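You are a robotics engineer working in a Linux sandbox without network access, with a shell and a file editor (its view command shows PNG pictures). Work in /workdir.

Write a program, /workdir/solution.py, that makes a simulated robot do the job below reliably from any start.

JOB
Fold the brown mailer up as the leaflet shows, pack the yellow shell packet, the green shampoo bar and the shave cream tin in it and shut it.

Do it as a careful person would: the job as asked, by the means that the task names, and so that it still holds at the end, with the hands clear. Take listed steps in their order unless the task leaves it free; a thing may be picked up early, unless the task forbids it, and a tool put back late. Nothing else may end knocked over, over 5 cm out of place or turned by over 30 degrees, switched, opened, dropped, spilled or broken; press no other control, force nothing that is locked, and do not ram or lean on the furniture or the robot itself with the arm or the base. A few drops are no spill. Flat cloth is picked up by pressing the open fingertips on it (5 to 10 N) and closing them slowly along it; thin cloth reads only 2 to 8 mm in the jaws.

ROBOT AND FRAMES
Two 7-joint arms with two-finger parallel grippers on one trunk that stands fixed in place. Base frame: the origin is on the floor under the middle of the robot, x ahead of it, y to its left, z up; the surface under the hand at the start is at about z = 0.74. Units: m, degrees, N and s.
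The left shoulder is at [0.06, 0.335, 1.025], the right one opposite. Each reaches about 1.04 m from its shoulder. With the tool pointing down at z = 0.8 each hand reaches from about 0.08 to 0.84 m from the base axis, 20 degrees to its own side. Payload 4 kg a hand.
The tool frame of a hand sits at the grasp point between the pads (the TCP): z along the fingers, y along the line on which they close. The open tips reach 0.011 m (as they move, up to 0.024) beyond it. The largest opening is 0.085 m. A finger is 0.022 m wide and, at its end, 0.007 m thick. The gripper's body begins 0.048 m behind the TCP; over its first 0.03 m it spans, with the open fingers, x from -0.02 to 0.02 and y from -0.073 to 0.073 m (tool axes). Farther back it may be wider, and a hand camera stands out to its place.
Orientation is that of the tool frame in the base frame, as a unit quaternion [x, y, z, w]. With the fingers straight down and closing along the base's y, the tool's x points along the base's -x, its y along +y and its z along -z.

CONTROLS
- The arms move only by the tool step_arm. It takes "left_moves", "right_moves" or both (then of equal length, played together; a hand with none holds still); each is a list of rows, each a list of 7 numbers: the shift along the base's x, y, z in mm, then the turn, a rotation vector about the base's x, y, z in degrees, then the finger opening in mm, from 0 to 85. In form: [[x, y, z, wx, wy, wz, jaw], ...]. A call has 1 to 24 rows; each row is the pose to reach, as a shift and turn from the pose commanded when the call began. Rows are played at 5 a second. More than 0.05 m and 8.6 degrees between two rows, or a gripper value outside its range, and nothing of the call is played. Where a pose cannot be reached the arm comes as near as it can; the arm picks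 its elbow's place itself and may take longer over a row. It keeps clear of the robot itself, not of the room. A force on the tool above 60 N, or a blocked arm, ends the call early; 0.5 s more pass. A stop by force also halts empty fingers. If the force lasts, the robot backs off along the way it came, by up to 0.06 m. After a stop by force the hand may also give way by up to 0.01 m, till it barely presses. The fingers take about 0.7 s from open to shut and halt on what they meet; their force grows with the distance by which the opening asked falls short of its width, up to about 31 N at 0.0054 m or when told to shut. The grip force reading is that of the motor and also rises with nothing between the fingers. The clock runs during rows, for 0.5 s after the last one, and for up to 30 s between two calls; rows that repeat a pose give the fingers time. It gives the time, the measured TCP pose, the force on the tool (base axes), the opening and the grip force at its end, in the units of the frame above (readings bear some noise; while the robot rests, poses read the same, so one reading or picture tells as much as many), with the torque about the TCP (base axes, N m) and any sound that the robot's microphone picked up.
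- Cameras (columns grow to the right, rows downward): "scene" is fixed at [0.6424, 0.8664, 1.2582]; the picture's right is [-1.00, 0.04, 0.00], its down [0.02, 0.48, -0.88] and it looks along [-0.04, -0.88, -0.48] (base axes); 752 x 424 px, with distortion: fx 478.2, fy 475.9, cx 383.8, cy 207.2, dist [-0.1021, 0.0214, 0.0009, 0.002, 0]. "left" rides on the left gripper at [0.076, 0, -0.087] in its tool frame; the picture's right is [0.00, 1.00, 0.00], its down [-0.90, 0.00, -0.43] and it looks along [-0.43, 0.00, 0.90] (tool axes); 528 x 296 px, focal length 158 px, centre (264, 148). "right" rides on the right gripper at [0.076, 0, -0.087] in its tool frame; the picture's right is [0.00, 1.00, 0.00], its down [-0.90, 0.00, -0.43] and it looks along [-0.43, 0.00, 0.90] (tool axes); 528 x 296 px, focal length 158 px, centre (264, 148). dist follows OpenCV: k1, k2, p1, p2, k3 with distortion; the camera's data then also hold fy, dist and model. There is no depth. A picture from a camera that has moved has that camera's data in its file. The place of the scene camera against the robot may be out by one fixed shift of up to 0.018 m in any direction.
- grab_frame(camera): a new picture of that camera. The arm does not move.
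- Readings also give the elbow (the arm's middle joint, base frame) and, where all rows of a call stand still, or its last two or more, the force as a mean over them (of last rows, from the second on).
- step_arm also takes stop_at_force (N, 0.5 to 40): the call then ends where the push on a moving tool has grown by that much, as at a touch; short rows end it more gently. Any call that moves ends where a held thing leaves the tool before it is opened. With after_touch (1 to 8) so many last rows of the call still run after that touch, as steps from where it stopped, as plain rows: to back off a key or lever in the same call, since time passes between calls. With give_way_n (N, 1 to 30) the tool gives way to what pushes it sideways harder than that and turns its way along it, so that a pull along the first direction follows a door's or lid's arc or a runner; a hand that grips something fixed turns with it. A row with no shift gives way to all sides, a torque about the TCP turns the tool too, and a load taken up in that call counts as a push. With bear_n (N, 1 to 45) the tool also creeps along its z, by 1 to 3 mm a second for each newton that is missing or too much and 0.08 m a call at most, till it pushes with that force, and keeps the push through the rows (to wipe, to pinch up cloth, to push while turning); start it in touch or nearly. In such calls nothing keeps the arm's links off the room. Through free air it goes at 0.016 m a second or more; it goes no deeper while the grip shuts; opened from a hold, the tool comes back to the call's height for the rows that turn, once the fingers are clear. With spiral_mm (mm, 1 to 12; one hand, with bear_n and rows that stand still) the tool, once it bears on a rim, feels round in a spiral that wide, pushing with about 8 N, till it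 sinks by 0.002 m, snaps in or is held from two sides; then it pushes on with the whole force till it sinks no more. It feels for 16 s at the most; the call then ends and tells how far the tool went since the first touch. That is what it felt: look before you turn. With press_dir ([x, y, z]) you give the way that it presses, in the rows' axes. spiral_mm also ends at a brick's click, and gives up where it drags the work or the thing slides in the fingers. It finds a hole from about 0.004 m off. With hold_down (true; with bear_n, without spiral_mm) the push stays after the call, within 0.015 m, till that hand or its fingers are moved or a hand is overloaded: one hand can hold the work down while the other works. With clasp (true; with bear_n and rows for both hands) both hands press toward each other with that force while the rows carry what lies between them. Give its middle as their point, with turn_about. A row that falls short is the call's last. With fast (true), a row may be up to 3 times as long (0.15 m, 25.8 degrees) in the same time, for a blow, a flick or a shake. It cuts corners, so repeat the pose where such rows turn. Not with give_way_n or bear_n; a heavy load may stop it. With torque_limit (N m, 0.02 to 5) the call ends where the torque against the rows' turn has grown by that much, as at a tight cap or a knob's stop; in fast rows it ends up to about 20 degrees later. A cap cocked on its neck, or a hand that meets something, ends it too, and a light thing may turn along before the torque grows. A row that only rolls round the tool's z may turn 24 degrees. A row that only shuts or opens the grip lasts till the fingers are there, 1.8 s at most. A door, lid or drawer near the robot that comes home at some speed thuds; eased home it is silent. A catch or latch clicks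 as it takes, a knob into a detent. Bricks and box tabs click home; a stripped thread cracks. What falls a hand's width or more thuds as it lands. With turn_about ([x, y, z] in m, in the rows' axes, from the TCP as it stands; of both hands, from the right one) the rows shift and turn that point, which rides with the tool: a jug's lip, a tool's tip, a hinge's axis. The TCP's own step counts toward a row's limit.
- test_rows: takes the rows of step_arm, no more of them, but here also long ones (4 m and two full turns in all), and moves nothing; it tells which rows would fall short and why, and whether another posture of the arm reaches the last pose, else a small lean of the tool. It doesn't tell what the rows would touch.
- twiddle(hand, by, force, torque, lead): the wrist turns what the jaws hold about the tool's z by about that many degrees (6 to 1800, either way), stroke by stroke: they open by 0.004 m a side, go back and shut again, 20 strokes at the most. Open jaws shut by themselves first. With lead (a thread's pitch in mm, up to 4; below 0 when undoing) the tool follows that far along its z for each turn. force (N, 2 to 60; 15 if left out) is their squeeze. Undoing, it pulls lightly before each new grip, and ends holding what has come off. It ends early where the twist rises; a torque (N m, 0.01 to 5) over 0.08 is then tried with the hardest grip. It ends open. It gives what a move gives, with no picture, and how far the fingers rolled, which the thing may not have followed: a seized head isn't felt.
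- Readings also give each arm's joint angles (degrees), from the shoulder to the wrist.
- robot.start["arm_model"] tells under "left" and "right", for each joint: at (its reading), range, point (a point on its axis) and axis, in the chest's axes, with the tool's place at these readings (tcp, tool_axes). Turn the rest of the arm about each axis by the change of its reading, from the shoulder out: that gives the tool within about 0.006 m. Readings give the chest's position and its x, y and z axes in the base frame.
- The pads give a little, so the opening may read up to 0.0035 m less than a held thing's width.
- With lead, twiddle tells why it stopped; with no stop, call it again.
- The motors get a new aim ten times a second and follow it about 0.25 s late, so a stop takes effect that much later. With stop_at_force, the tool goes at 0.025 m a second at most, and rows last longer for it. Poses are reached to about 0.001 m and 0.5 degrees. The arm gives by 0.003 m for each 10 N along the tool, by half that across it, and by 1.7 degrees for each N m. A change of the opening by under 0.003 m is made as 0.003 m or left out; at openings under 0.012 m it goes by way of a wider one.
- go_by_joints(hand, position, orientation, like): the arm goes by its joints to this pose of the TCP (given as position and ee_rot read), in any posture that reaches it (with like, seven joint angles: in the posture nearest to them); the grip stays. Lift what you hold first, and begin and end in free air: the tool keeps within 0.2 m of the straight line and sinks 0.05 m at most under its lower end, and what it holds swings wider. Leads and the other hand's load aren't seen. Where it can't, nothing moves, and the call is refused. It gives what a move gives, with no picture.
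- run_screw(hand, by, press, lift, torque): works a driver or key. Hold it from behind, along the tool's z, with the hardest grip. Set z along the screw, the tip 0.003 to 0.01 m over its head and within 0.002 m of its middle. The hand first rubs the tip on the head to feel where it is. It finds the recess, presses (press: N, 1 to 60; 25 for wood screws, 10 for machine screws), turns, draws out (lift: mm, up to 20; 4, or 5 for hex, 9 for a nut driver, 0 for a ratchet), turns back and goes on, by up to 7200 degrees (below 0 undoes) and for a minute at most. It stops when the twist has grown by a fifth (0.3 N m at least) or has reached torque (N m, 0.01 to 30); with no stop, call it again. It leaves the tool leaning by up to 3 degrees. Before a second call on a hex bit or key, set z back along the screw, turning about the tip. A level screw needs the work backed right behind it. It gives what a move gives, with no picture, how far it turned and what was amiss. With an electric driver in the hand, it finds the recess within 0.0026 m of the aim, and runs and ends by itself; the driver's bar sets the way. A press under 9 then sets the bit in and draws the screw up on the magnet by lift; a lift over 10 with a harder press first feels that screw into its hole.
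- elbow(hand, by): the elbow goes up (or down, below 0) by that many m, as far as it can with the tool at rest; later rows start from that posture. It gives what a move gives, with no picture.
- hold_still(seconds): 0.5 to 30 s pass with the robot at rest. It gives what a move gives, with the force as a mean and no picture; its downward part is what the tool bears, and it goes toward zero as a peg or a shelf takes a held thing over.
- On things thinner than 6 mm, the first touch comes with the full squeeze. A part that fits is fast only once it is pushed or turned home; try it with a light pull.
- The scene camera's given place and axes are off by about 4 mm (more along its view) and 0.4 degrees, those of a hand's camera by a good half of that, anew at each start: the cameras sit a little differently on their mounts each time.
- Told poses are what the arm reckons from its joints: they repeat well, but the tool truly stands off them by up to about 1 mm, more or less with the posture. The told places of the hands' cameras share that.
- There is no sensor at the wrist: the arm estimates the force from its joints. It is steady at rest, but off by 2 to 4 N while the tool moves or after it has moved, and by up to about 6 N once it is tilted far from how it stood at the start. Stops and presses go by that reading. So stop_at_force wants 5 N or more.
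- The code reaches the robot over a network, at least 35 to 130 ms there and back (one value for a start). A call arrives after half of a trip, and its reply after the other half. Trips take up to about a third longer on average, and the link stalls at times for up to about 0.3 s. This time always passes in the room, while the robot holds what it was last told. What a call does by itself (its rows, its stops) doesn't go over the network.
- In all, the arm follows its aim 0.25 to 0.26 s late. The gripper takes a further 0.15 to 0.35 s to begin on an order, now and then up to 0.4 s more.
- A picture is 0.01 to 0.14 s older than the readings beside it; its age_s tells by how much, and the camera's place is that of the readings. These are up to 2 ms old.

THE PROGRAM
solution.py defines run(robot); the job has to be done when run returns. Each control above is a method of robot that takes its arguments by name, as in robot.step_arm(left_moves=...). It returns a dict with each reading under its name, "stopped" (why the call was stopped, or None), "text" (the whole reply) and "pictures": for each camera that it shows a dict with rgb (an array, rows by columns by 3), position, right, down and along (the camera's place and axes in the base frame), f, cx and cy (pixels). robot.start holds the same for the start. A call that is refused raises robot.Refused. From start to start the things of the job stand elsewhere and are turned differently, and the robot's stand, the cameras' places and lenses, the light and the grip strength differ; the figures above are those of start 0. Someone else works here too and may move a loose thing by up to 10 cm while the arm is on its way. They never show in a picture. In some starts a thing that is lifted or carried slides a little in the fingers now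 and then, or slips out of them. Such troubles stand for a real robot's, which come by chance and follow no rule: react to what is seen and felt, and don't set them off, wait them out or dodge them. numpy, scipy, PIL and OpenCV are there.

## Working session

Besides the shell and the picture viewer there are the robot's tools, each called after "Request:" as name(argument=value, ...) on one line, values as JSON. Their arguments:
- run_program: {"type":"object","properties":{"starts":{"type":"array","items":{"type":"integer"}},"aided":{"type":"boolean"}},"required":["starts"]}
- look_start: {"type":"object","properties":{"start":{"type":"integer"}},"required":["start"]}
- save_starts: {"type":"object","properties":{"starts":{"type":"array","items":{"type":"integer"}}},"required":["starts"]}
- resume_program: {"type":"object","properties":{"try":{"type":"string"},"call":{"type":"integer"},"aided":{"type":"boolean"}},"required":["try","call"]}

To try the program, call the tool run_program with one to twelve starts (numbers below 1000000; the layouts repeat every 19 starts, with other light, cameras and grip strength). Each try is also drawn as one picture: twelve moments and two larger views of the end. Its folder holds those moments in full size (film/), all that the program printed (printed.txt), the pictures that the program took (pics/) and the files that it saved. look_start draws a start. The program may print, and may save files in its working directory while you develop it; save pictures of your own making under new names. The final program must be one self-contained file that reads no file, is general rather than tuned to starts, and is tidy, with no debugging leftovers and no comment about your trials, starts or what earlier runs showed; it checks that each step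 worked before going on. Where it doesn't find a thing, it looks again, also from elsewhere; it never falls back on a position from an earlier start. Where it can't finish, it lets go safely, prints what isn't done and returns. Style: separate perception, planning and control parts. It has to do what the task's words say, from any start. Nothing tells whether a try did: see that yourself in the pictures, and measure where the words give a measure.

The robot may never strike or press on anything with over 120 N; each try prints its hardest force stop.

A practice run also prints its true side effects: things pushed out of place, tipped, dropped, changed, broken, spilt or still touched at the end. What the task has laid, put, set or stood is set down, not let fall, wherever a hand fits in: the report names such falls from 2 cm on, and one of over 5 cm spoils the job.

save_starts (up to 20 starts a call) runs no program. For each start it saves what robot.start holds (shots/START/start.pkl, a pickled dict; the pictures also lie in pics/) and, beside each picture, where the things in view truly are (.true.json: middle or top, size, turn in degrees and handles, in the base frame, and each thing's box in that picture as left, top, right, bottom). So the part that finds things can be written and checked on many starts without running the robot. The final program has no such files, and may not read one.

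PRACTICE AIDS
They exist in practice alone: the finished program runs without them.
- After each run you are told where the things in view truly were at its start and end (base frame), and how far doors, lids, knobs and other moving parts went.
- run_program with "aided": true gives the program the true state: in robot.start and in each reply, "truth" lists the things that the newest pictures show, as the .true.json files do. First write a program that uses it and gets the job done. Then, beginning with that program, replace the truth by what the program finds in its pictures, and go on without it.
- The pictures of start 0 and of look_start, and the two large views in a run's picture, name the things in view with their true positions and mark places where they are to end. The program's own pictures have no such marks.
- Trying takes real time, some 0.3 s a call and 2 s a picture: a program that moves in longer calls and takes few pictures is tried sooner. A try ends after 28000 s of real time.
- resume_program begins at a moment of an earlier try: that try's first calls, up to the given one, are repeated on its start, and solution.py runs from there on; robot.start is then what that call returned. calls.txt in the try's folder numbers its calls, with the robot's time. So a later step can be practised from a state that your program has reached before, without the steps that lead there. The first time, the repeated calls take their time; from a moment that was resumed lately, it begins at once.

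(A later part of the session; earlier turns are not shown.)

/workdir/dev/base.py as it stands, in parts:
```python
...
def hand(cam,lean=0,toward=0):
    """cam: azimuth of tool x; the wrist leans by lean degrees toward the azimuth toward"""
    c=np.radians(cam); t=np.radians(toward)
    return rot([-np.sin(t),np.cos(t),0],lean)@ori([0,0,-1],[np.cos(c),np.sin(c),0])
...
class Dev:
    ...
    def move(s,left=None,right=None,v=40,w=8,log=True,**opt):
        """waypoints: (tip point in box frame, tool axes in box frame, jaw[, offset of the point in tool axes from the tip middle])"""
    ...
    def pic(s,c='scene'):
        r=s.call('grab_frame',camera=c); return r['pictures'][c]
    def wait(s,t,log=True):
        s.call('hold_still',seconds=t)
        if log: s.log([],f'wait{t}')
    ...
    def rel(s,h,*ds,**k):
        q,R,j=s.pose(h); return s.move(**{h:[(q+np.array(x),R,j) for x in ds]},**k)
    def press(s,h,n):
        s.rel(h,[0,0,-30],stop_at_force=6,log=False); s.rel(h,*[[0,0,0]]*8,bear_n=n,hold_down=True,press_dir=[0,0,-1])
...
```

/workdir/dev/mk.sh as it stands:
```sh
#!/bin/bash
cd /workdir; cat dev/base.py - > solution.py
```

```bash
cd /workdir; cat dev/base.py; echo ------; diff <(cat dev/base.py) solution.py
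```

```text
import numpy as np, time
from scipy.spatial.transform import Rotation as Rot, Slerp
np.set_printoptions(precision=1,suppress=True,linewidth=200)
def unit(v): v=np.asarray(v,float); return v/np.linalg.norm(v)
def tipz(jaw):
    y=37.0-(85.4-jaw)/2
    return np.sqrt(57.5**2-y*y)-44.0+11.0
def ori(z,x):
    z=unit(z); x=np.asarray(x,float); x=unit(x-z*(x@z)); return np.c_[x,np.cross(z,x),z]
def rot(ax,deg): return Rot.from_rotvec(unit(ax)*deg,degrees=True).as_matrix()
X,Y,Z=np.eye(3)
def hand(cam,lean=0,toward=0):
    """cam: azimuth of tool x; the wrist leans by lean degrees toward the azimuth toward"""
    c=np.radians(cam); t=np.radians(toward)
    return rot([-np.sin(t),np.cos(t),0],lean)@ori([0,0,-1],[np.cos(c),np.sin(c),0])
SHORT={'back wall':'B','front wall':'F','left outer wall':'LO','right outer wall':'RO','left wall top':'LT','right wall top':'RT','left inner wall':'LI','right inner wall':'RI','left back ear':'LBE','right back ear':'RBE','left front ear':'LFE','right front ear':'RFE','lid':'LID','left lid wing':'LW','right lid wing':'RW','tuck flap':'T'}
MOCK=False
class Dev:
    strict=True
    def __init__(s,robot):
        s.robot=robot; s.r=robot.start; s.n=0; s.ang={}
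        s.jaw={h:(0 if s.r[h+'_gripper_width']<0.004 else s.r[h+'_gripper_width']*1000) for h in ('left','right')}
        for h in s.jaw: s.jaw[h]=min(85,s.jaw[h])
        s.cmd={h:s.meas(h) for h in ('left','right')}
        s.o=np.zeros(3); s.R=np.eye(3); s.truth(); s.rebox()
    def truth(s):
        t=s.r.get('truth')
        if not t: return
        if isinstance(t,dict): t=t['things']
        s.things={x['name']:x for x in t}; s.fresh={}
        for x in t:
            if 'now' in x: s.fresh[SHORT[x['name'][13:]]]=x['now']
        s.ang.update(s.fresh)
    def rebox(s):
        m=getattr(s,'things',{}).get('brown mailer')
        if m: s.setbox(m['centre'][0]*1000,m['centre'][1]*1000,m['yaw'])
    def setbox(s,x,y,yaw): s.o=np.array([x,y,740.]); s.R=rot(Z,yaw)
    def meas(s,h): return np.array(s.r[h+'_position'])*1000,Rot.from_quat(s.r[h+'_ee_rot']).as_matrix()
    def sync(s,h): s.cmd[h]=s.meas(h)
    def tip(s,h):
        p,R=s.meas(h); return s.R.T@(p+R[:,2]*tipz(s.jaw[h])-s.o)
    def force(s,h): return s.R.T@np.array(s.r[h+'_wrist_force'])
    def call(s,name,**k):
        s.r2=getattr(s.robot,name)(**k); s.n+=1
        if 'left_position' in s.r2: s.r=s.r2
        return s.r2
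    def move(s,left=None,right=None,v=40,w=8,log=True,**opt):
        """waypoints: (tip point in box frame, tool axes in box frame, jaw[, offset of the point in tool axes from the tip middle])"""
        if 'press_dir' in opt: opt['press_dir']=[float(x) for x in s.R@unit(opt['press_dir'])]
        W={h:x for h,x in (('left',left),('right',right)) if x is not None}
        W={h:([x] if isinstance(x,tuple) else list(x)) for h,x in W.items()}
        n=max(len(x) for x in W.values())
        for x in W.values(): x+= [x[-1]]*(n-len(x))
        last={h:(*s.cmd[h],s.jaw[h]) for h in W}; rows={h:[] for h in W}
        for i in range(n):
            tg={}
            for h in W:
                q,R,j=W[h][i][:3]; off=np.array(W[h][i][3] if len(W[h][i])>3 else [0,0,0.])
                R=s.R@R; p=s.o+s.R@np.asarray(q,float)-R@(off+Z*tipz(j)); tg[h]=(p,R,j)
            k=1
            for h in W:
                k=max(k,np.linalg.norm(tg[h][0]-last[h][0])/v,Rot.from_matrix(tg[h][1]@last[h][1].T).magnitude()*57.3/w)
            k=max(1,int(np.ceil(k-1e-6)))
            for h in W:
                dv=Rot.from_matrix(tg[h][1]@last[h][1].T).as_rotvec()
                for a in np.arange(1,k+1)/k:
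                    rows[h].append((last[h][0]+a*(tg[h][0]-last[h][0]),Rot.from_rotvec(dv*a).as_matrix()@last[h][1],last[h][2]+a*(tg[h][2]-last[h][2])))
            last=tg
        N=len(rows[h])
        for a in range(0,N,24):
            k={}
            for h in W:
                p0,R0=s.cmd[h]
                k[h+'_moves']=[[*map(float,p-p0),*map(float,Rot.from_matrix(R@R0.T).as_rotvec(degrees=True)),float(np.clip(j,0,85))] for p,R,j in rows[h][a:a+24]]
            r=s.call('step_arm',**k,**opt)
            odd=[l for l in r['text'].split('\n') if not l.startswith(('time_s','left_','right_','chest','left joints','right joints'))]
            short='out of reach' in r['text']
            for h in W:
                p,R,j=rows[h][a:a+24][-1]; s.jaw[h]=j
                s.cmd[h]=(p,R)
                if r['stopped'] or short or 'bear_n' in opt or 'give_way_n' in opt:
                    p,R=s.meas(h); f=R.T@np.array(r[h+'_wrist_force'])
                    s.cmd[h]=(p-R@(f*[.15,.15,.3]),R) if 'bear_n' in opt else (p,R)
            odd=[l for l in odd if 'changed by as much' not in l]
            if odd: print('   !',' | '.join(odd)[:200])
            if short and s.strict: s.log(); raise RuntimeError('short')
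            if r['stopped'] or short: break
        if log: s.log(list(W))
        return r
    def log(s,hs=('left','right'),tag=''):
        s.truth()
        if MOCK: return
        out=f'#{s.n} {tag}'
        for h in hs: out+=f" {h[0]}: tip{s.tip(h)} F{s.force(h)} w{s.r[h+'_gripper_width']*1000:.1f}"
        m=getattr(s,'things',{}).get('brown mailer')
        if m:
            out+=f" box{s.R.T@(np.array(m['centre'])*1000-s.o)} {m['yaw']:.0f}/{m['tilt']} "+' '.join(f'{k}{v:.0f}' for k,v in s.fresh.items() if abs(v)>=1)
        print(out)
    def pic(s,c='scene'):
        r=s.call('grab_frame',camera=c); return r['pictures'][c]
    def wait(s,t,log=True):
        s.call('hold_still',seconds=t)
        if log: s.log([],f'wait{t}')
    def pose(s,h):
        p,R=s.cmd[h]; return s.R.T@(p+R[:,2]*tipz(s.jaw[h])-s.o),s.R.T@R,s.jaw[h]
    def rel(s,h,*ds,**k):
        q,R,j=s.pose(h); return s.move(**{h:[(q+np.array(x),R,j) for x in ds]},**k)
    def press(s,h,n):
        s.rel(h,[0,0,-30],stop_at_force=6,log=False); s.rel(h,*[[0,0,0]]*8,bear_n=n,hold_down=True,press_dir=[0,0,-1])
    def joints(s,h,q,R,like):
        R=s.R@R; p=s.o+s.R@np.asarray(q,float)-R@(Z*tipz(s.jaw[h]))
        s.call('go_by_joints',hand=h,position=[float(x) for x in p/1000],orientation=[float(x) for x in Rot.from_matrix(R).as_quat()],like=like)
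        s.cmd[h]=(p,R); s.log([h]); print(s.r[h+'_joint angles'])
------
113a114,137
> def run(robot):
>     d=Dev(robot)
>     d.joints('left',[-100,0,230],hand(90),[0,30,-30,85,20,70,-30])
>     d.joints('right',[300,0,230],hand(90),[0,30,-30,85,20,70,-30])
>     d.move(left=([-50,25,15],hand(90),85),right=([200,-100,100],hand(90),0))
>     d.press('left',12)
>     d.rel('left',*[[0,-4*i,0] for i in range(1,11)],bear_n=12,press_dir=[0,0,-1])
>     d.rel('left',*[[0,0,0]]*8,bear_n=20,hold_down=True,press_dir=[0,0,-1])
>     d.rebox()
>     if MOCK: d.o[0]-=40
>     x0=70
>     def at(a,r,lean):
>         a=np.radians(a); 
>         return ([x0,-59-r*np.cos(a)-1.5*np.sin(a),1.5+r*np.sin(a)-1.5*np.cos(a)],hand(100,lean,280),0,[11,0,0])
>     H=hand(100,42,280)
>     d.move(right=[([x0,-170,40],H,0),([x0,-160,0],H,0,[11,0,0]),([x0,-140,-12],H,0,[11,0,0]),([x0,-125,-12],H,0,[11,0,0])])
>     for a in (0,5,10,15,20,30,40): d.move(right=[at(a,66,42)],v=3)
>     d.move(right=[at(a,66,42) for a in (30,20,10,0)],v=5)
>     for top in (60,90,110,130):
>         a0=max(0,d.ang.get('F',0)-5)
>         d.move(right=[at(a,64,max(20,42-a/4)) for a in np.linspace(a0,top,12)])
>         if top==110: d.wait(5)
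>         d.move(right=[at(a,64,max(20,42-a/4)) for a in np.linspace(top,top-55,8)]); d.wait(1)
>     d.pic()
```

View /workdir/start0/pics/000_scene.png

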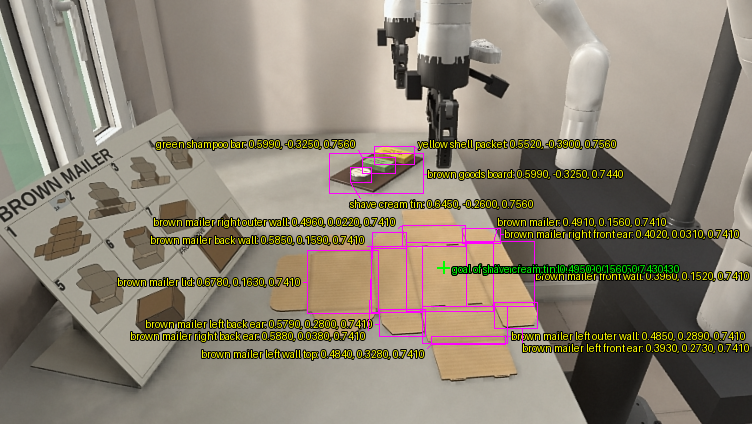

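Request:
run_program(starts=[0], aided=true)

```text
start 0: the program ran to its end; ended at 79 s after 30 calls; force stops 0; side effects: kit box is still touched; kit box front is still touched; picture: runs/018_start0/film.png
truly, at the start (base frame, m): brown mailer middle [0.491, 0.156, 0.741], turned -88.0 degrees; yellow shell packet middle [0.552, -0.39, 0.756], turned 145.0 degrees; brown mailer inside top [0.495, 0.156, 0.743], turned -88.0 degrees; green shampoo bar middle [0.599, -0.325, 0.756], turned 145.0 degrees; shave cream tin middle [0.645, -0.26, 0.756], turned 145.0 degrees; brown goods board middle [0.599, -0.325, 0.744], turned 145.0 degrees; brown mailer back wall middle [0.585, 0.159, 0.741], turned to -0.0 degrees (shut 90.0, open 0.0); brown mailer front wall middle [0.396, 0.152, 0.741], turned to 0.0 degrees (shut 90.0, open 0.0); brown mailer left outer wall middle [0.485, 0.289, 0.741], turned to -0.0 degrees (shut 90.0, open 0.0); brown mailer left back ear middle [0.579, 0.28, 0.741], turned to 0.0 degrees (shut 90.0, open 0.0); brown mailer right outer wall middle [0.496, 0.022, 0.741], turned to -0.0 degrees (shut 90.0, open 0.0); brown mailer right back ear middle [0.588, 0.038, 0.741], turned to 0.0 degrees (shut 90.0, open 0.0); brown mailer lid middle [0.678, 0.163, 0.741], turned to -0.0 degrees (shut 90.0, open 0.0); brown mailer left front ear middle [0.393, 0.273, 0.741], turned to -0.0 degrees (shut 90.0, open 0.0); brown mailer left wall top middle [0.484, 0.328, 0.741], turned to 0.0 degrees (shut 90.0, open 0.0); brown mailer right front ear middle [0.402, 0.031, 0.741], turned to -0.0 degrees (shut 90.0, open 0.0)
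truly, at the end (base frame, m): brown mailer middle [0.46, 0.152, 0.741], turned -87.0 degrees; yellow shell packet middle [0.552, -0.39, 0.756], turned 145.0 degrees; brown mailer inside top [0.464, 0.152, 0.743], turned -87.0 degrees; green shampoo bar middle [0.599, -0.325, 0.756], turned 145.0 degrees; shave cream tin middle [0.645, -0.26, 0.756], turned 145.0 degrees; brown mailer right front ear middle [0.398, 0.027, 0.774], turned to 0.0 degrees (shut 90.0, open 0.0); brown mailer left outer wall middle [0.454, 0.286, 0.742], turned to 0.0 degrees (shut 90.0, open 0.0); brown mailer back wall middle [0.555, 0.157, 0.741], turned to 0.0 degrees (shut 90.0, open 0.0); brown mailer front wall middle [0.392, 0.149, 0.776], turned to 75.0 degrees (shut 90.0, open 0.0); brown mailer left back ear middle [0.547, 0.278, 0.742], turned to 0.0 degrees (shut 90.0, open 0.0); brown mailer left front ear middle [0.387, 0.27, 0.774], turned to 0.0 degrees (shut 90.0, open 0.0); brown mailer left wall top middle [0.452, 0.325, 0.742], turned to -0.0 degrees (shut 90.0, open 0.0); brown mailer right outer wall middle [0.467, 0.018, 0.741], turned to -0.0 degrees (shut 90.0, open 0.0); brown mailer right wall top middle [0.469, -0.021, 0.741], turned to 0.0 degrees (shut 90.0, open 0.0); brown mailer left inner wall middle [0.45, 0.363, 0.742], turned to -0.0 degrees (shut 90.0, open 0.0); brown mailer lid middle [0.648, 0.161, 0.741], turned to -0.0 degrees (shut 90.0, open 0.0)
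truly, parts that move: brown mailer back wall turns from 90 (shut) to 0 (open) degrees: -0 at the start, -0 to -0 on the way, 0 at the end; brown mailer front wall turns from 90 (shut) to 0 (open) degrees: 0 at the start, 0 to 129.5 on the way, 75 at the end; brown mailer left outer wall turns from 90 (shut) to 0 (open) degrees: -0 at the start, -0 to -0 on the way, 0 at the end; brown mailer left back ear turns from 90 (shut) to 0 (open) degrees: 0 at the start, 0 to 0 on the way, 0 at the end; brown mailer right outer wall turns from 90 (shut) to 0 (open) degrees: -0 at the start, -0 to -0 on the way, -0 at the end; brown mailer right back ear turns from 90 (shut) to 0 (open) degrees: 0 at the start, 0 to 0 on the way, 0 at the end; brown mailer lid turns from 90 (shut) to 0 (open) degrees: -0 at the start, -0 to -0 on the way, -0 at the end; brown mailer left front ear turns from 90 (shut) to 0 (open) degrees: -0 at the start, -0 to -0 on the way, 0 at the end
#1  l: tip[-99.8   0.2 230.3] F[-0.  -1.4 -2. ] w85.1 box[0. 0. 1.] -88/0 
[-7.5, 22.6, -24.2, 92.9, 9.7, 66.7, -21.0]
#2  r: tip[300.    0.3 229.5] F[-0.4 -0.2  0.9] w85.1 box[0. 0. 1.] -88/0 
[4.3, 29.4, -29.6, 83.8, 15.1, 70.8, -33.7]
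#3  l: tip[-49.9  24.9  15.2] F[-0.7 -1.1 -1. ] w85.1 r: tip[199.9 -99.5 100.9] F[-0.  -0.7  0.5] w0.0 box[0. 0. 1.] -88/0 
#5  l: tip[-50.1  25.3   2.5] F[-1.5 -3.8 11.6] w85.5 box[0. 0. 1.] -88/0 
#6  l: tip[-48.7  -7.9   1.5] F[-0.2  5.3 13.3] w86.9 box[  3.  -30.1   1. ] -87/0 
#7  l: tip[-48.7  -7.9   1.3] F[-0.6  3.4 20.1] w86.9 box[  2.9 -31.1   1. ] -87/0 
#8  r: tip[  71.6 -133.2  -18.9] F[-1.6  0.5 -0.3] w0.0 box[0. 0. 1.] -87/0 
#9  r: tip[  71.4 -133.6   -7.7] F[ 0.4 -1.1 -3.8] w0.0 box[0. 0. 1.] -87/0 F3
#10  r: tip[  71.5 -133.    -2.1] F[-0.9 -1.1 -4.2] w0.0 box[0. 0. 1.] -87/0 F8
#11  r: tip[  71.5 -132.7    4. ] F[-2.1 -0.8 -4.8] w0.0 box[0. 0. 1.] -87/0 F12
#12  r: tip[  72.  -131.7    9. ] F[-2.4 -1.1 -6. ] w0.0 box[0. 0. 1.] -87/0 F16
#13  r: tip[  71.9 -130.2   14.5] F[-1.4 -1.3 -5.7] w0.0 box[0. 0. 1.] -87/0 F21
#14  r: tip[  71.3 -125.5   25.1] F[-0.3 -2.2 -5.8] w0.0 box[0. 0. 1.] -87/0 F30
#15  r: tip[  71.7 -119.    34.9] F[-1.9 -3.7 -5.1] w0.0 box[0. 0. 1.] -87/0 F40
#16  r: tip[  71.7 -132.9   -7.3] F[-1.8  0.3  1. ] w0.0 box[0. 0. 1.] -87/0 F17
#17  r: tip[  72.  -103.1   51. ] F[-0.1 -4.2 -1.4] w0.0 box[0. 0. 1.] -87/0 F60
#18  r: tip[  72.1 -130.5   -1.7] F[-1.6  0.4  0.7] w0.0 box[0. 0. 1.] -87/0 F27
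#19 wait1 box[0. 0. 1.] -87/0 F27
#20  r: tip[ 71.7 -71.7  62. ] F[-0.3 -3.4 -1.7] w0.0 box[0. 0. 1.] -87/0 F89
#21  r: tip[  72.1 -121.1   31. ] F[-1.6  0.1  0.9] w0.0 box[0. 0. 1.] -87/0 F43
#22 wait1 box[0. 0. 1.] -87/0 F43
#23  r: tip[ 71.5 -49.5  58.9] F[-1.2 -3.2  2.2] w0.0 box[0. 0. 1.] -87/0 F109
#24 wait5 box[0. 0. 1.] -87/0 F110
#25  r: tip[  71.9 -106.6   47.2] F[-1.   0.7  1. ] w0.0 box[0. 0. 1.] -87/0 F62
#26 wait1 box[0. 0. 1.] -87/0 F62
#27  r: tip[ 71.8 -29.8  47.9] F[-2.6 -1.5  2.3] w0.0 box[0. 0. 1.] -87/0 F130
#28  r: tip[ 72.3 -87.2  59.1] F[-3.4  1.   0.4] w0.0 box[0. 0. 1.] -87/0 F75
#29 wait1 box[0. 0. 1.] -87/0 F75
```

```bash
cd /workdir; cat runs/018_start0/calls.txt | cut -c1-150
```

```text
1 8.9 s go_by_joints
2 18.9 s go_by_joints
3 21.4 s step_arm
4 22.9 s step_arm
5 25.1 s step_arm
6 27.6 s step_arm
7 29.8 s step_arm
8 35.3 s step_arm
9 36.6 s step_arm
10 37.6 s step_arm
11 38.6 s step_arm
12 39.5 s step_arm
13 40.5 s step_arm
14 41.9 s step_arm
15 43.2 s step_arm
16 46.2 s step_arm
17 49.2 s step_arm
18 51.4 s step_arm
19 53.0 s hold_still
20 55.9 s step_arm
21 58.2 s step_arm
22 59.8 s hold_still
23 62.8 s step_arm
24 68.3 s hold_still
25 70.5 s step_arm
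26 72.1 s hold_still
27 75.1 s step_arm
28 77.2 s step_arm
29 78.8 s hold_still
30 78.9 s grab_frame
```

View /workdir/runs/018_start0/film.png

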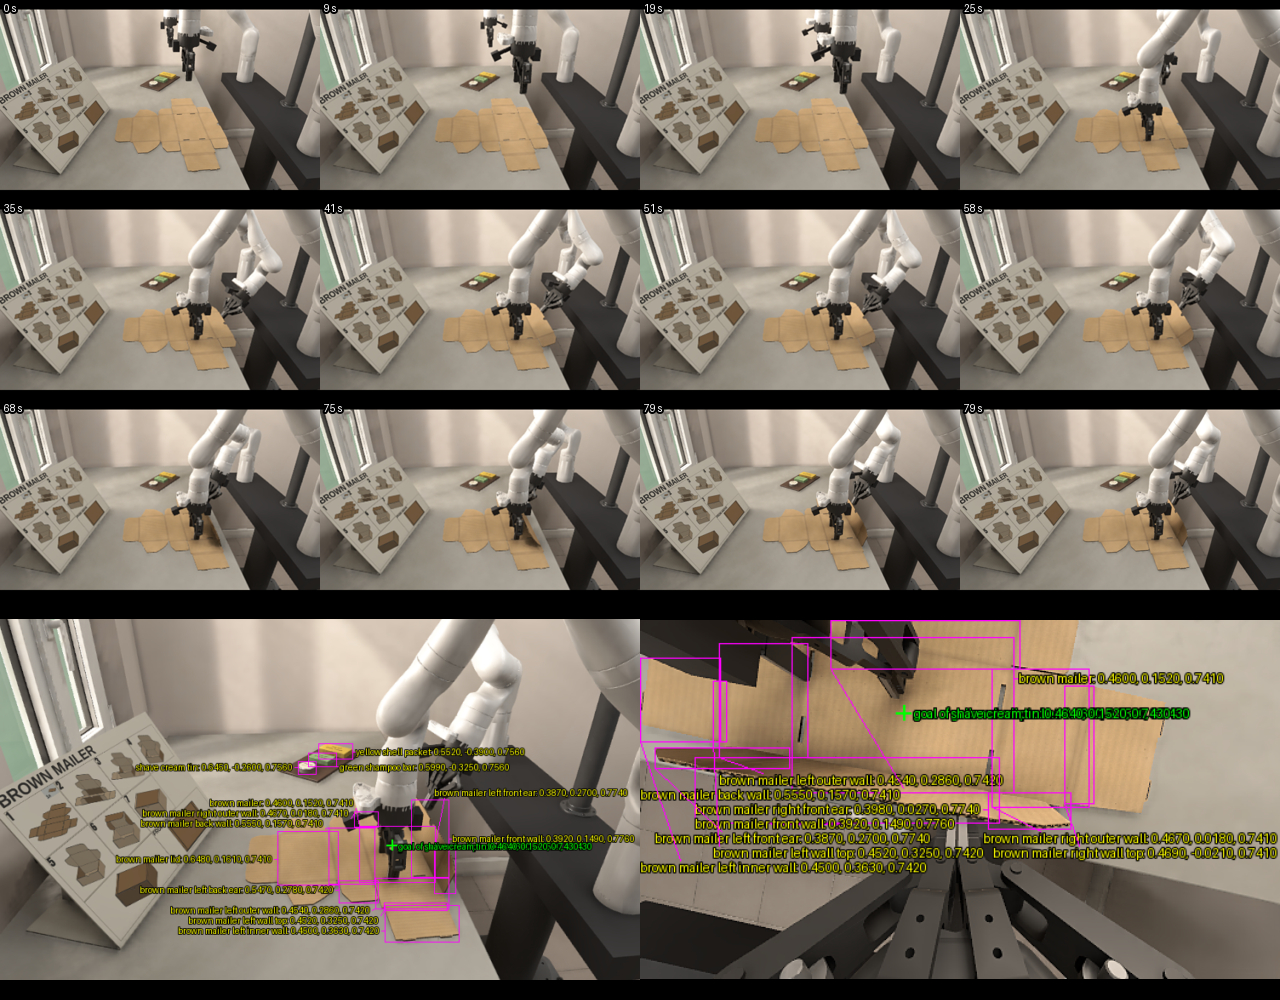

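```bash
cd /workdir; dev/mk.sh <<'EOF'
def run(robot):
    d=Dev(robot)
    x0=70
    def at(a,r,lean):
        a=np.radians(a); 
        return ([x0,-59-r*np.cos(a)-1.5*np.sin(a),1.5+r*np.sin(a)-1.5*np.cos(a)],hand(100,lean,280),0,[11,0,0])
    def arc(a,b,**k): d.move(right=[at(t,62,max(15,42-t/4)) for t in np.linspace(a,b,8)],**k)
    arc(130,45); d.wait(5); d.wait(20)
    arc(45,130); d.wait(30); arc(130,55); d.wait(5); d.wait(20)
    d.rel('left',[0,0,30],[-100,60,150])
    arc(55,150); arc(150,65); d.wait(5)
    arc(65,168,stop_at_force=20); arc(168,70); d.wait(5)
    arc(70,168,stop_at_force=20); d.wait(20); arc(168,75); d.wait(5); d.wait(30);d.wait(30)
    d.pic()
EOF
```

```text
(no output)
```

Request:
resume_program(try="018_start0", call=27, aided=true)

```text
start 0: the program ran to its end; ended at 283 s after 22 calls; force stops 0; side effects: none; picture: runs/019_start0/film.png
truly, at the start (base frame, m): brown mailer middle [0.491, 0.156, 0.741], turned -88.0 degrees; yellow shell packet middle [0.552, -0.39, 0.756], turned 145.0 degrees; brown mailer inside top [0.495, 0.156, 0.743], turned -88.0 degrees; green shampoo bar middle [0.599, -0.325, 0.756], turned 145.0 degrees; shave cream tin middle [0.645, -0.26, 0.756], turned 145.0 degrees; brown goods board middle [0.599, -0.325, 0.744], turned 145.0 degrees; brown mailer back wall middle [0.585, 0.159, 0.741], turned to -0.0 degrees (shut 90.0, open 0.0); brown mailer front wall middle [0.396, 0.152, 0.741], turned to 0.0 degrees (shut 90.0, open 0.0); brown mailer left outer wall middle [0.485, 0.289, 0.741], turned to -0.0 degrees (shut 90.0, open 0.0); brown mailer left back ear middle [0.579, 0.28, 0.741], turned to 0.0 degrees (shut 90.0, open 0.0); brown mailer right outer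 wall middle [0.496, 0.022, 0.741], turned to -0.0 degrees (shut 90.0, open 0.0); brown mailer right back ear middle [0.588, 0.038, 0.741], turned to 0.0 degrees (shut 90.0, open 0.0); brown mailer lid middle [0.678, 0.163, 0.741], turned to -0.0 degrees (shut 90.0, open 0.0); brown mailer left front ear middle [0.393, 0.273, 0.741], turned to -0.0 degrees (shut 90.0, open 0.0); brown mailer left wall top middle [0.484, 0.328, 0.741], turned to 0.0 degrees (shut 90.0, open 0.0); brown mailer right front ear middle [0.402, 0.031, 0.741], turned to -0.0 degrees (shut 90.0, open 0.0)
truly, at the end (base frame, m): brown mailer middle [0.514, 0.159, 0.742], turned -77.0 degrees; yellow shell packet middle [0.552, -0.39, 0.756], turned 145.0 degrees; brown mailer inside top [0.518, 0.16, 0.743], turned -77.0 degrees; green shampoo bar middle [0.599, -0.325, 0.756], turned 145.0 degrees; shave cream tin middle [0.645, -0.26, 0.756], turned 145.0 degrees; brown mailer left front ear middle [0.423, 0.263, 0.775], turned to 0.0 degrees (shut 90.0, open 0.0); brown mailer left outer wall middle [0.485, 0.29, 0.742], turned to 0.0 degrees (shut 90.0, open 0.0); brown mailer front wall middle [0.449, 0.144, 0.776], turned to 77.0 degrees (shut 90.0, open 0.0); brown mailer left wall top middle [0.476, 0.328, 0.742], turned to 0.0 degrees (shut 90.0, open 0.0); brown mailer right front ear middle [0.476, 0.026, 0.775], turned to 0.0 degrees (shut 90.0, open 0.0); brown mailer left back ear middle [0.579, 0.298, 0.742], turned to 0.0 degrees (shut 90.0, open 0.0); brown mailer back wall middle [0.607, 0.18, 0.742], turned to -0.0 degrees (shut 90.0, open 0.0); brown mailer left inner wall middle [0.468, 0.365, 0.742], turned to 0.0 degrees (shut 90.0, open 0.0); brown mailer right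 outer wall middle [0.544, 0.028, 0.742], turned to -0.0 degrees (shut 90.0, open 0.0); brown mailer left lid wing middle [0.672, 0.311, 0.742], turned to 0.0 degrees (shut 90.0, open 0.0); brown mailer right wall top middle [0.552, -0.009, 0.742], turned to 0.0 degrees (shut 90.0, open 0.0)
truly, parts that move: brown mailer back wall turns from 90 (shut) to 0 (open) degrees: -0 at the start, -0 to -0 on the way, -0 at the end; brown mailer front wall turns from 90 (shut) to 0 (open) degrees: 0 at the start, 0 to 130 on the way, 77 at the end; brown mailer left outer wall turns from 90 (shut) to 0 (open) degrees: -0 at the start, -0 to -0 on the way, 0 at the end; brown mailer left back ear turns from 90 (shut) to 0 (open) degrees: 0 at the start, 0 to 0 on the way, 0 at the end; brown mailer right outer wall turns from 90 (shut) to 0 (open) degrees: -0 at the start, -0 to -0 on the way, -0 at the end; brown mailer right back ear turns from 90 (shut) to 0 (open) degrees: 0 at the start, 0 to 0 on the way, 0 at the end; brown mailer lid turns from 90 (shut) to 0 (open) degrees: -0 at the start, -0 to -0 on the way, 0 at the end; brown mailer left front ear turns from 90 (shut) to 0 (open) degrees: -0 at the start, -0 to -0 on the way, 0 at the end
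#1  r: tip[  72.1 -112.8   38.3] F[-3.2  1.5  0. ] w0.0 box[0. 0. 1.] -87/0 F68
#2 wait5 box[0. 0. 1.] -87/0 F68
#3 wait20 box[0. 0. 1.] -87/0 F68
#4  r: tip[ 72.5 -31.2  47.3] F[-0.5 -3.8  3.3] w0.0 box[0. 0. 1.] -87/0 F130
#5 wait30 box[0. 0. 1.] -87/0 F130
#6  r: tip[  72.  -104.7   45.8] F[-1.2  0.9  0.7] w0.0 box[0. 0. 1.] -87/0 F77
#7 wait5 box[0. 0. 1.] -87/0 F77
#8 wait20 box[0. 0. 1.] -87/0 F77
   ! stopped in row 3 (left hand): the held thing left the tool; the commanded pose is now the measured one
#9  l: tip[-78.5  31.8  49.9] F[ 0.3 -1.  -0.3] w85.1 box[-0.2 -3.   1. ] -87/0 F77
#10  r: tip[ 72.6 -16.1  30.1] F[-1.9 -1.3  1.3] w0.0 box[-3.4 50.2  2. ] -78/0 F78
#11  r: tip[ 71.5 -96.   52.1] F[-1.5  0.9  0.7] w0.0 box[-3.4 50.2  2. ] -78/0 F77
#12 wait5 box[-3.4 50.2  2. ] -78/0 F77
#13  r: tip[72.3 -8.7 12.8] F[-2.3 -0.9  1.2] w0.0 box[-4.2 54.3  2. ] -77/0 F77
#14  r: tip[ 72.  -91.2  54.7] F[-2.3  0.6  0.4] w0.0 box[-4.2 54.3  2. ] -77/0 F77
#15 wait5 box[-4.2 54.3  2. ] -77/0 F77
#16  r: tip[72.3 -8.7 12.5] F[-1.6 -0.6  1.6] w0.0 box[-4.2 54.3  2. ] -77/0 F77
#17 wait20 box[-4.2 54.3  2. ] -77/0 F77
#18  r: tip[ 72.3 -85.8  56.2] F[-2.2  0.5 -0.3] w0.0 box[-4.2 54.3  2. ] -77/0 F77
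#19 wait5 box[-4.2 54.3  2. ] -77/0 F77
#20 wait30 box[-4.2 54.3  2. ] -77/0 F77
#21 wait30 box[-4.2 54.3  2. ] -77/0 F77
```

```bash
cd /workdir
python3 - <<'EOF'
import re
s=open('dev/base.py').read()
s=s.replace("""            if r['stopped'] or short: break
""","""            if r['stopped'] and 'left the tool' in r['stopped']:
                return s.move(**{h:W[h][-1:] for h in W},v=v,w=w,log=log,**opt)
            if r['stopped'] or short: break
""")
open('dev/base.py','w').write(s)
EOF
dev/mk.sh <<'EOF'
def run(robot):
    d=Dev(robot)
    x0=30
    def at(a,r,lean):
        a=np.radians(a); 
        return ([x0,-59-r*np.cos(a)-1.5*np.sin(a),1.5+r*np.sin(a)-1.5*np.cos(a)],hand(100,lean,280),0,[11,0,0])
    def arc(a,b,**k): d.move(right=[at(t,55,25) for t in np.linspace(a,b,8)],**k)
    d.rel('left',[0,0,20]); d.move(left=([0,90,20],hand(90),85)); d.press('left',20)
    arc(55,150); arc(150,65); d.wait(1)
    arc(65,150);  d.wait(10); arc(150,65); d.wait(1)
    arc(65,160);  arc(160,70); d.wait(1)
    arc(70,170);  arc(170,70); d.wait(1)
    arc(70,178);  arc(178,70); d.wait(1)
    arc(70,178);  d.wait(20); arc(178,75); d.wait(5)
    d.pic()
EOF
```

```text
(no output)
```

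Request:
resume_program(try="019_start0", call=33, aided=true)

```text
start 0: the program ran to its end; ended at 216 s after 26 calls; force stops 1, the hardest at 60 N; side effects: kit box is still touched; kit box back is still touched; picture: runs/020_start0/film.png
truly, at the start (base frame, m): brown mailer middle [0.491, 0.156, 0.741], turned -88.0 degrees; yellow shell packet middle [0.552, -0.39, 0.756], turned 145.0 degrees; brown mailer inside top [0.495, 0.156, 0.743], turned -88.0 degrees; green shampoo bar middle [0.599, -0.325, 0.756], turned 145.0 degrees; shave cream tin middle [0.645, -0.26, 0.756], turned 145.0 degrees; brown goods board middle [0.599, -0.325, 0.744], turned 145.0 degrees; brown mailer back wall middle [0.585, 0.159, 0.741], turned to -0.0 degrees (shut 90.0, open 0.0); brown mailer front wall middle [0.396, 0.152, 0.741], turned to 0.0 degrees (shut 90.0, open 0.0); brown mailer left outer wall middle [0.485, 0.289, 0.741], turned to -0.0 degrees (shut 90.0, open 0.0); brown mailer left back ear middle [0.579, 0.28, 0.741], turned to 0.0 degrees (shut 90.0, open 0.0); brown mailer right outer wall middle [0.496, 0.022, 0.741], turned to -0.0 degrees (shut 90.0, open 0.0); brown mailer right back ear middle [0.588, 0.038, 0.741], turned to 0.0 degrees (shut 90.0, open 0.0); brown mailer lid middle [0.678, 0.163, 0.741], turned to -0.0 degrees (shut 90.0, open 0.0); brown mailer left front ear middle [0.393, 0.273, 0.741], turned to -0.0 degrees (shut 90.0, open 0.0); brown mailer left wall top middle [0.484, 0.328, 0.741], turned to 0.0 degrees (shut 90.0, open 0.0); brown mailer right front ear middle [0.402, 0.031, 0.741], turned to -0.0 degrees (shut 90.0, open 0.0)
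truly, at the end (base frame, m): brown mailer middle [0.489, 0.16, 0.741], turned -87.0 degrees; yellow shell packet middle [0.552, -0.39, 0.756], turned 145.0 degrees; brown mailer inside top [0.493, 0.161, 0.743], turned -87.0 degrees; green shampoo bar middle [0.599, -0.325, 0.756], turned 145.0 degrees; shave cream tin middle [0.645, -0.26, 0.756], turned 145.0 degrees; brown mailer back wall middle [0.583, 0.165, 0.741], turned to -0.0 degrees (shut 90.0, open 0.0); brown mailer front wall middle [0.431, 0.158, 0.777], turned to 91.8 degrees (shut 90.0, open 0.0); brown mailer right front ear middle [0.424, 0.039, 0.776], turned to -28.9 degrees (shut 90.0, open 0.0); brown mailer right back ear middle [0.588, 0.044, 0.742], turned to 0.3 degrees (shut 90.0, open 0.0); brown mailer lid middle [0.676, 0.169, 0.741], turned to 0.0 degrees (shut 90.0, open 0.0); brown mailer left back ear middle [0.576, 0.286, 0.742], turned to 0.2 degrees (shut 90.0, open 0.0); brown mailer right outer wall middle [0.495, 0.027, 0.742], turned to 0.0 degrees (shut 90.0, open 0.0); brown mailer left outer wall middle [0.482, 0.294, 0.742], turned to 0.0 degrees (shut 90.0, open 0.0); brown mailer right lid wing middle [0.682, 0.056, 0.742], turned to 0.2 degrees (shut 90.0, open 0.0); brown mailer left front ear middle [0.412, 0.275, 0.776], turned to -28.9 degrees (shut 90.0, open 0.0); brown mailer left lid wing middle [0.671, 0.283, 0.742], turned to 0.0 degrees (shut 90.0, open 0.0)
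truly, parts that move: brown mailer back wall turns from 90 (shut) to 0 (open) degrees: -0 at the start, -0 to -0 on the way, -0 at the end; brown mailer front wall turns from 90 (shut) to 0 (open) degrees: 0 at the start, 0 to 153.5 on the way, 91.8 at the end; brown mailer left outer wall turns from 90 (shut) to 0 (open) degrees: -0 at the start, -0 to 0.1 on the way, 0 at the end; brown mailer left back ear turns from 90 (shut) to 0 (open) degrees: 0 at the start, 0 to 0.2 on the way, 0.2 at the end; brown mailer right outer wall turns from 90 (shut) to 0 (open) degrees: -0 at the start, -0 to 0.2 on the way, 0 at the end; brown mailer right back ear turns from 90 (shut) to 0 (open) degrees: 0 at the start, 0 to 0.3 on the way, 0.3 at the end; brown mailer lid turns from 90 (shut) to 0 (open) degrees: -0 at the start, -0 to -0 on the way, 0 at the end; brown mailer left front ear turns from 90 (shut) to 0 (open) degrees: -0 at the start, -53.3 to -0 on the way, -28.9 at the end
   ! stopped in row 1 (left hand): the held thing left the tool; the commanded pose is now the measured one
#2  l: tip[-51.5  23.2  21.1] F[ 1.  -0.7 -0.9] w85.1 box[-0.2 -3.   2. ] -87/0 F77
#3  l: tip[-0.4 90.  20.2] F[-0.3 -1.8 -0.6] w85.1 box[-0.2 -3.   2. ] -87/0 F77
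#5  l: tip[-0.3 90.   2.2] F[-3.  -7.9 19.9] w85.5 box[-0.2 -3.   2. ] -87/0 F77
#6  r: tip[ 30.7 -27.   32.4] F[  1.1 -12.6  12. ] w0.0 box[0.1 1.  1. ] -87/0 F140 RFE-4 LFE-4
#7  r: tip[ 32.3 -94.   46.2] F[-1.5  1.2  1.6] w0.0 box[0.1 1.  2. ] -87/0 F80
#8 wait1 box[0.1 1.  2. ] -87/0 F80
#9  r: tip[ 31.9 -26.6  32.4] F[  3.9 -10.1  14.2] w0.0 box[0.1 1.  1. ] -87/0 F140 RFE-5 LFE-5
#10 wait10 box[0.1 1.  1. ] -87/0 F145 RFE-20 LFE-20
#11  r: tip[ 32.2 -93.7  46.3] F[-2.3  1.3 -0.2] w0.0 box[0.1 1.  2. ] -87/0 F86 RFE-7 LFE-7
#12 wait1 box[0.1 1.  2. ] -87/0 F86 RFE-7 LFE-7
#13  r: tip[ 30.6 -23.   28.5] F[  4.5 -14.9  21.8] w0.0 box[-0.8  3.   1. ] -87/0 F144 RFE-13 LFE-13
#14  r: tip[ 32.  -89.7  48.5] F[-2.3 -0.1  0.8] w0.0 box[-0.8  3.   2. ] -87/0 F86 RFE-7 LFE-7
#15 wait1 box[-0.8  3.   2. ] -87/0 F86 RFE-7 LFE-7
   ! stops so far: 1, the hardest at 60 N | stopped in row 8 (left hand): the force on the tool passed its limit at 60 N (the readings are from after the stop); the commanded pose is now the measured one
#16  r: tip[ 30.4 -21.8  29.5] F[-2.8 -2.   3.6] w0.0 box[-1.5 10.1  1. ] -87/0 F140 RFE-11 LFE-11
   ! stops so far: 1, the hardest at 60 N
#17  r: tip[ 32.4 -89.6  47. ] F[-2.   0.1 -0.5] w0.0 box[-4.2 15.2  1. ] -87/0 F86 RFE-7 LFE-7
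#18 wait1 box[-4.2 15.2  2. ] -87/0 F86 RFE-7 LFE-7
   ! stops so far: 1, the hardest at 60 N
#19  r: tip[ 28.5 -14.5  20.4] F[  6.  -11.   34.2] w0.0 box[-5.8 22.3  1. ] -87/0 F145 RFE-14 LFE-14
   ! stops so far: 1, the hardest at 60 N
#20  r: tip[ 32.  -89.9  46.6] F[-1.8  1.7  0. ] w0.0 box[-5.8 22.3  1. ] -87/0 F86 RFE-7 LFE-7
#21 wait1 box[-5.8 22.3  1. ] -87/0 F86 RFE-7 LFE-7
   ! stops so far: 1, the hardest at 60 N
#22  r: tip[ 29.2 -12.9  16.6] F[ 2.8 -8.2 27.3] w0.0 box[-7.5 28.4  1. ] -87/0 F145 RFE-21 LFE-21
#23 wait20 box[-7.5 28.4  1. ] -87/0 F154 RFE-53 LFE-53
   ! stops so far: 1, the hardest at 60 N
#24  r: tip[ 31.9 -85.5  48.7] F[-1.7  1.1  0.5] w0.0 box[-6.5 29.4  1. ] -87/0 F92 RFE-29 LFE-29
#25 wait5 box[-6.5 29.4  1. ] -87/0 F92 RFE-29 LFE-29
```

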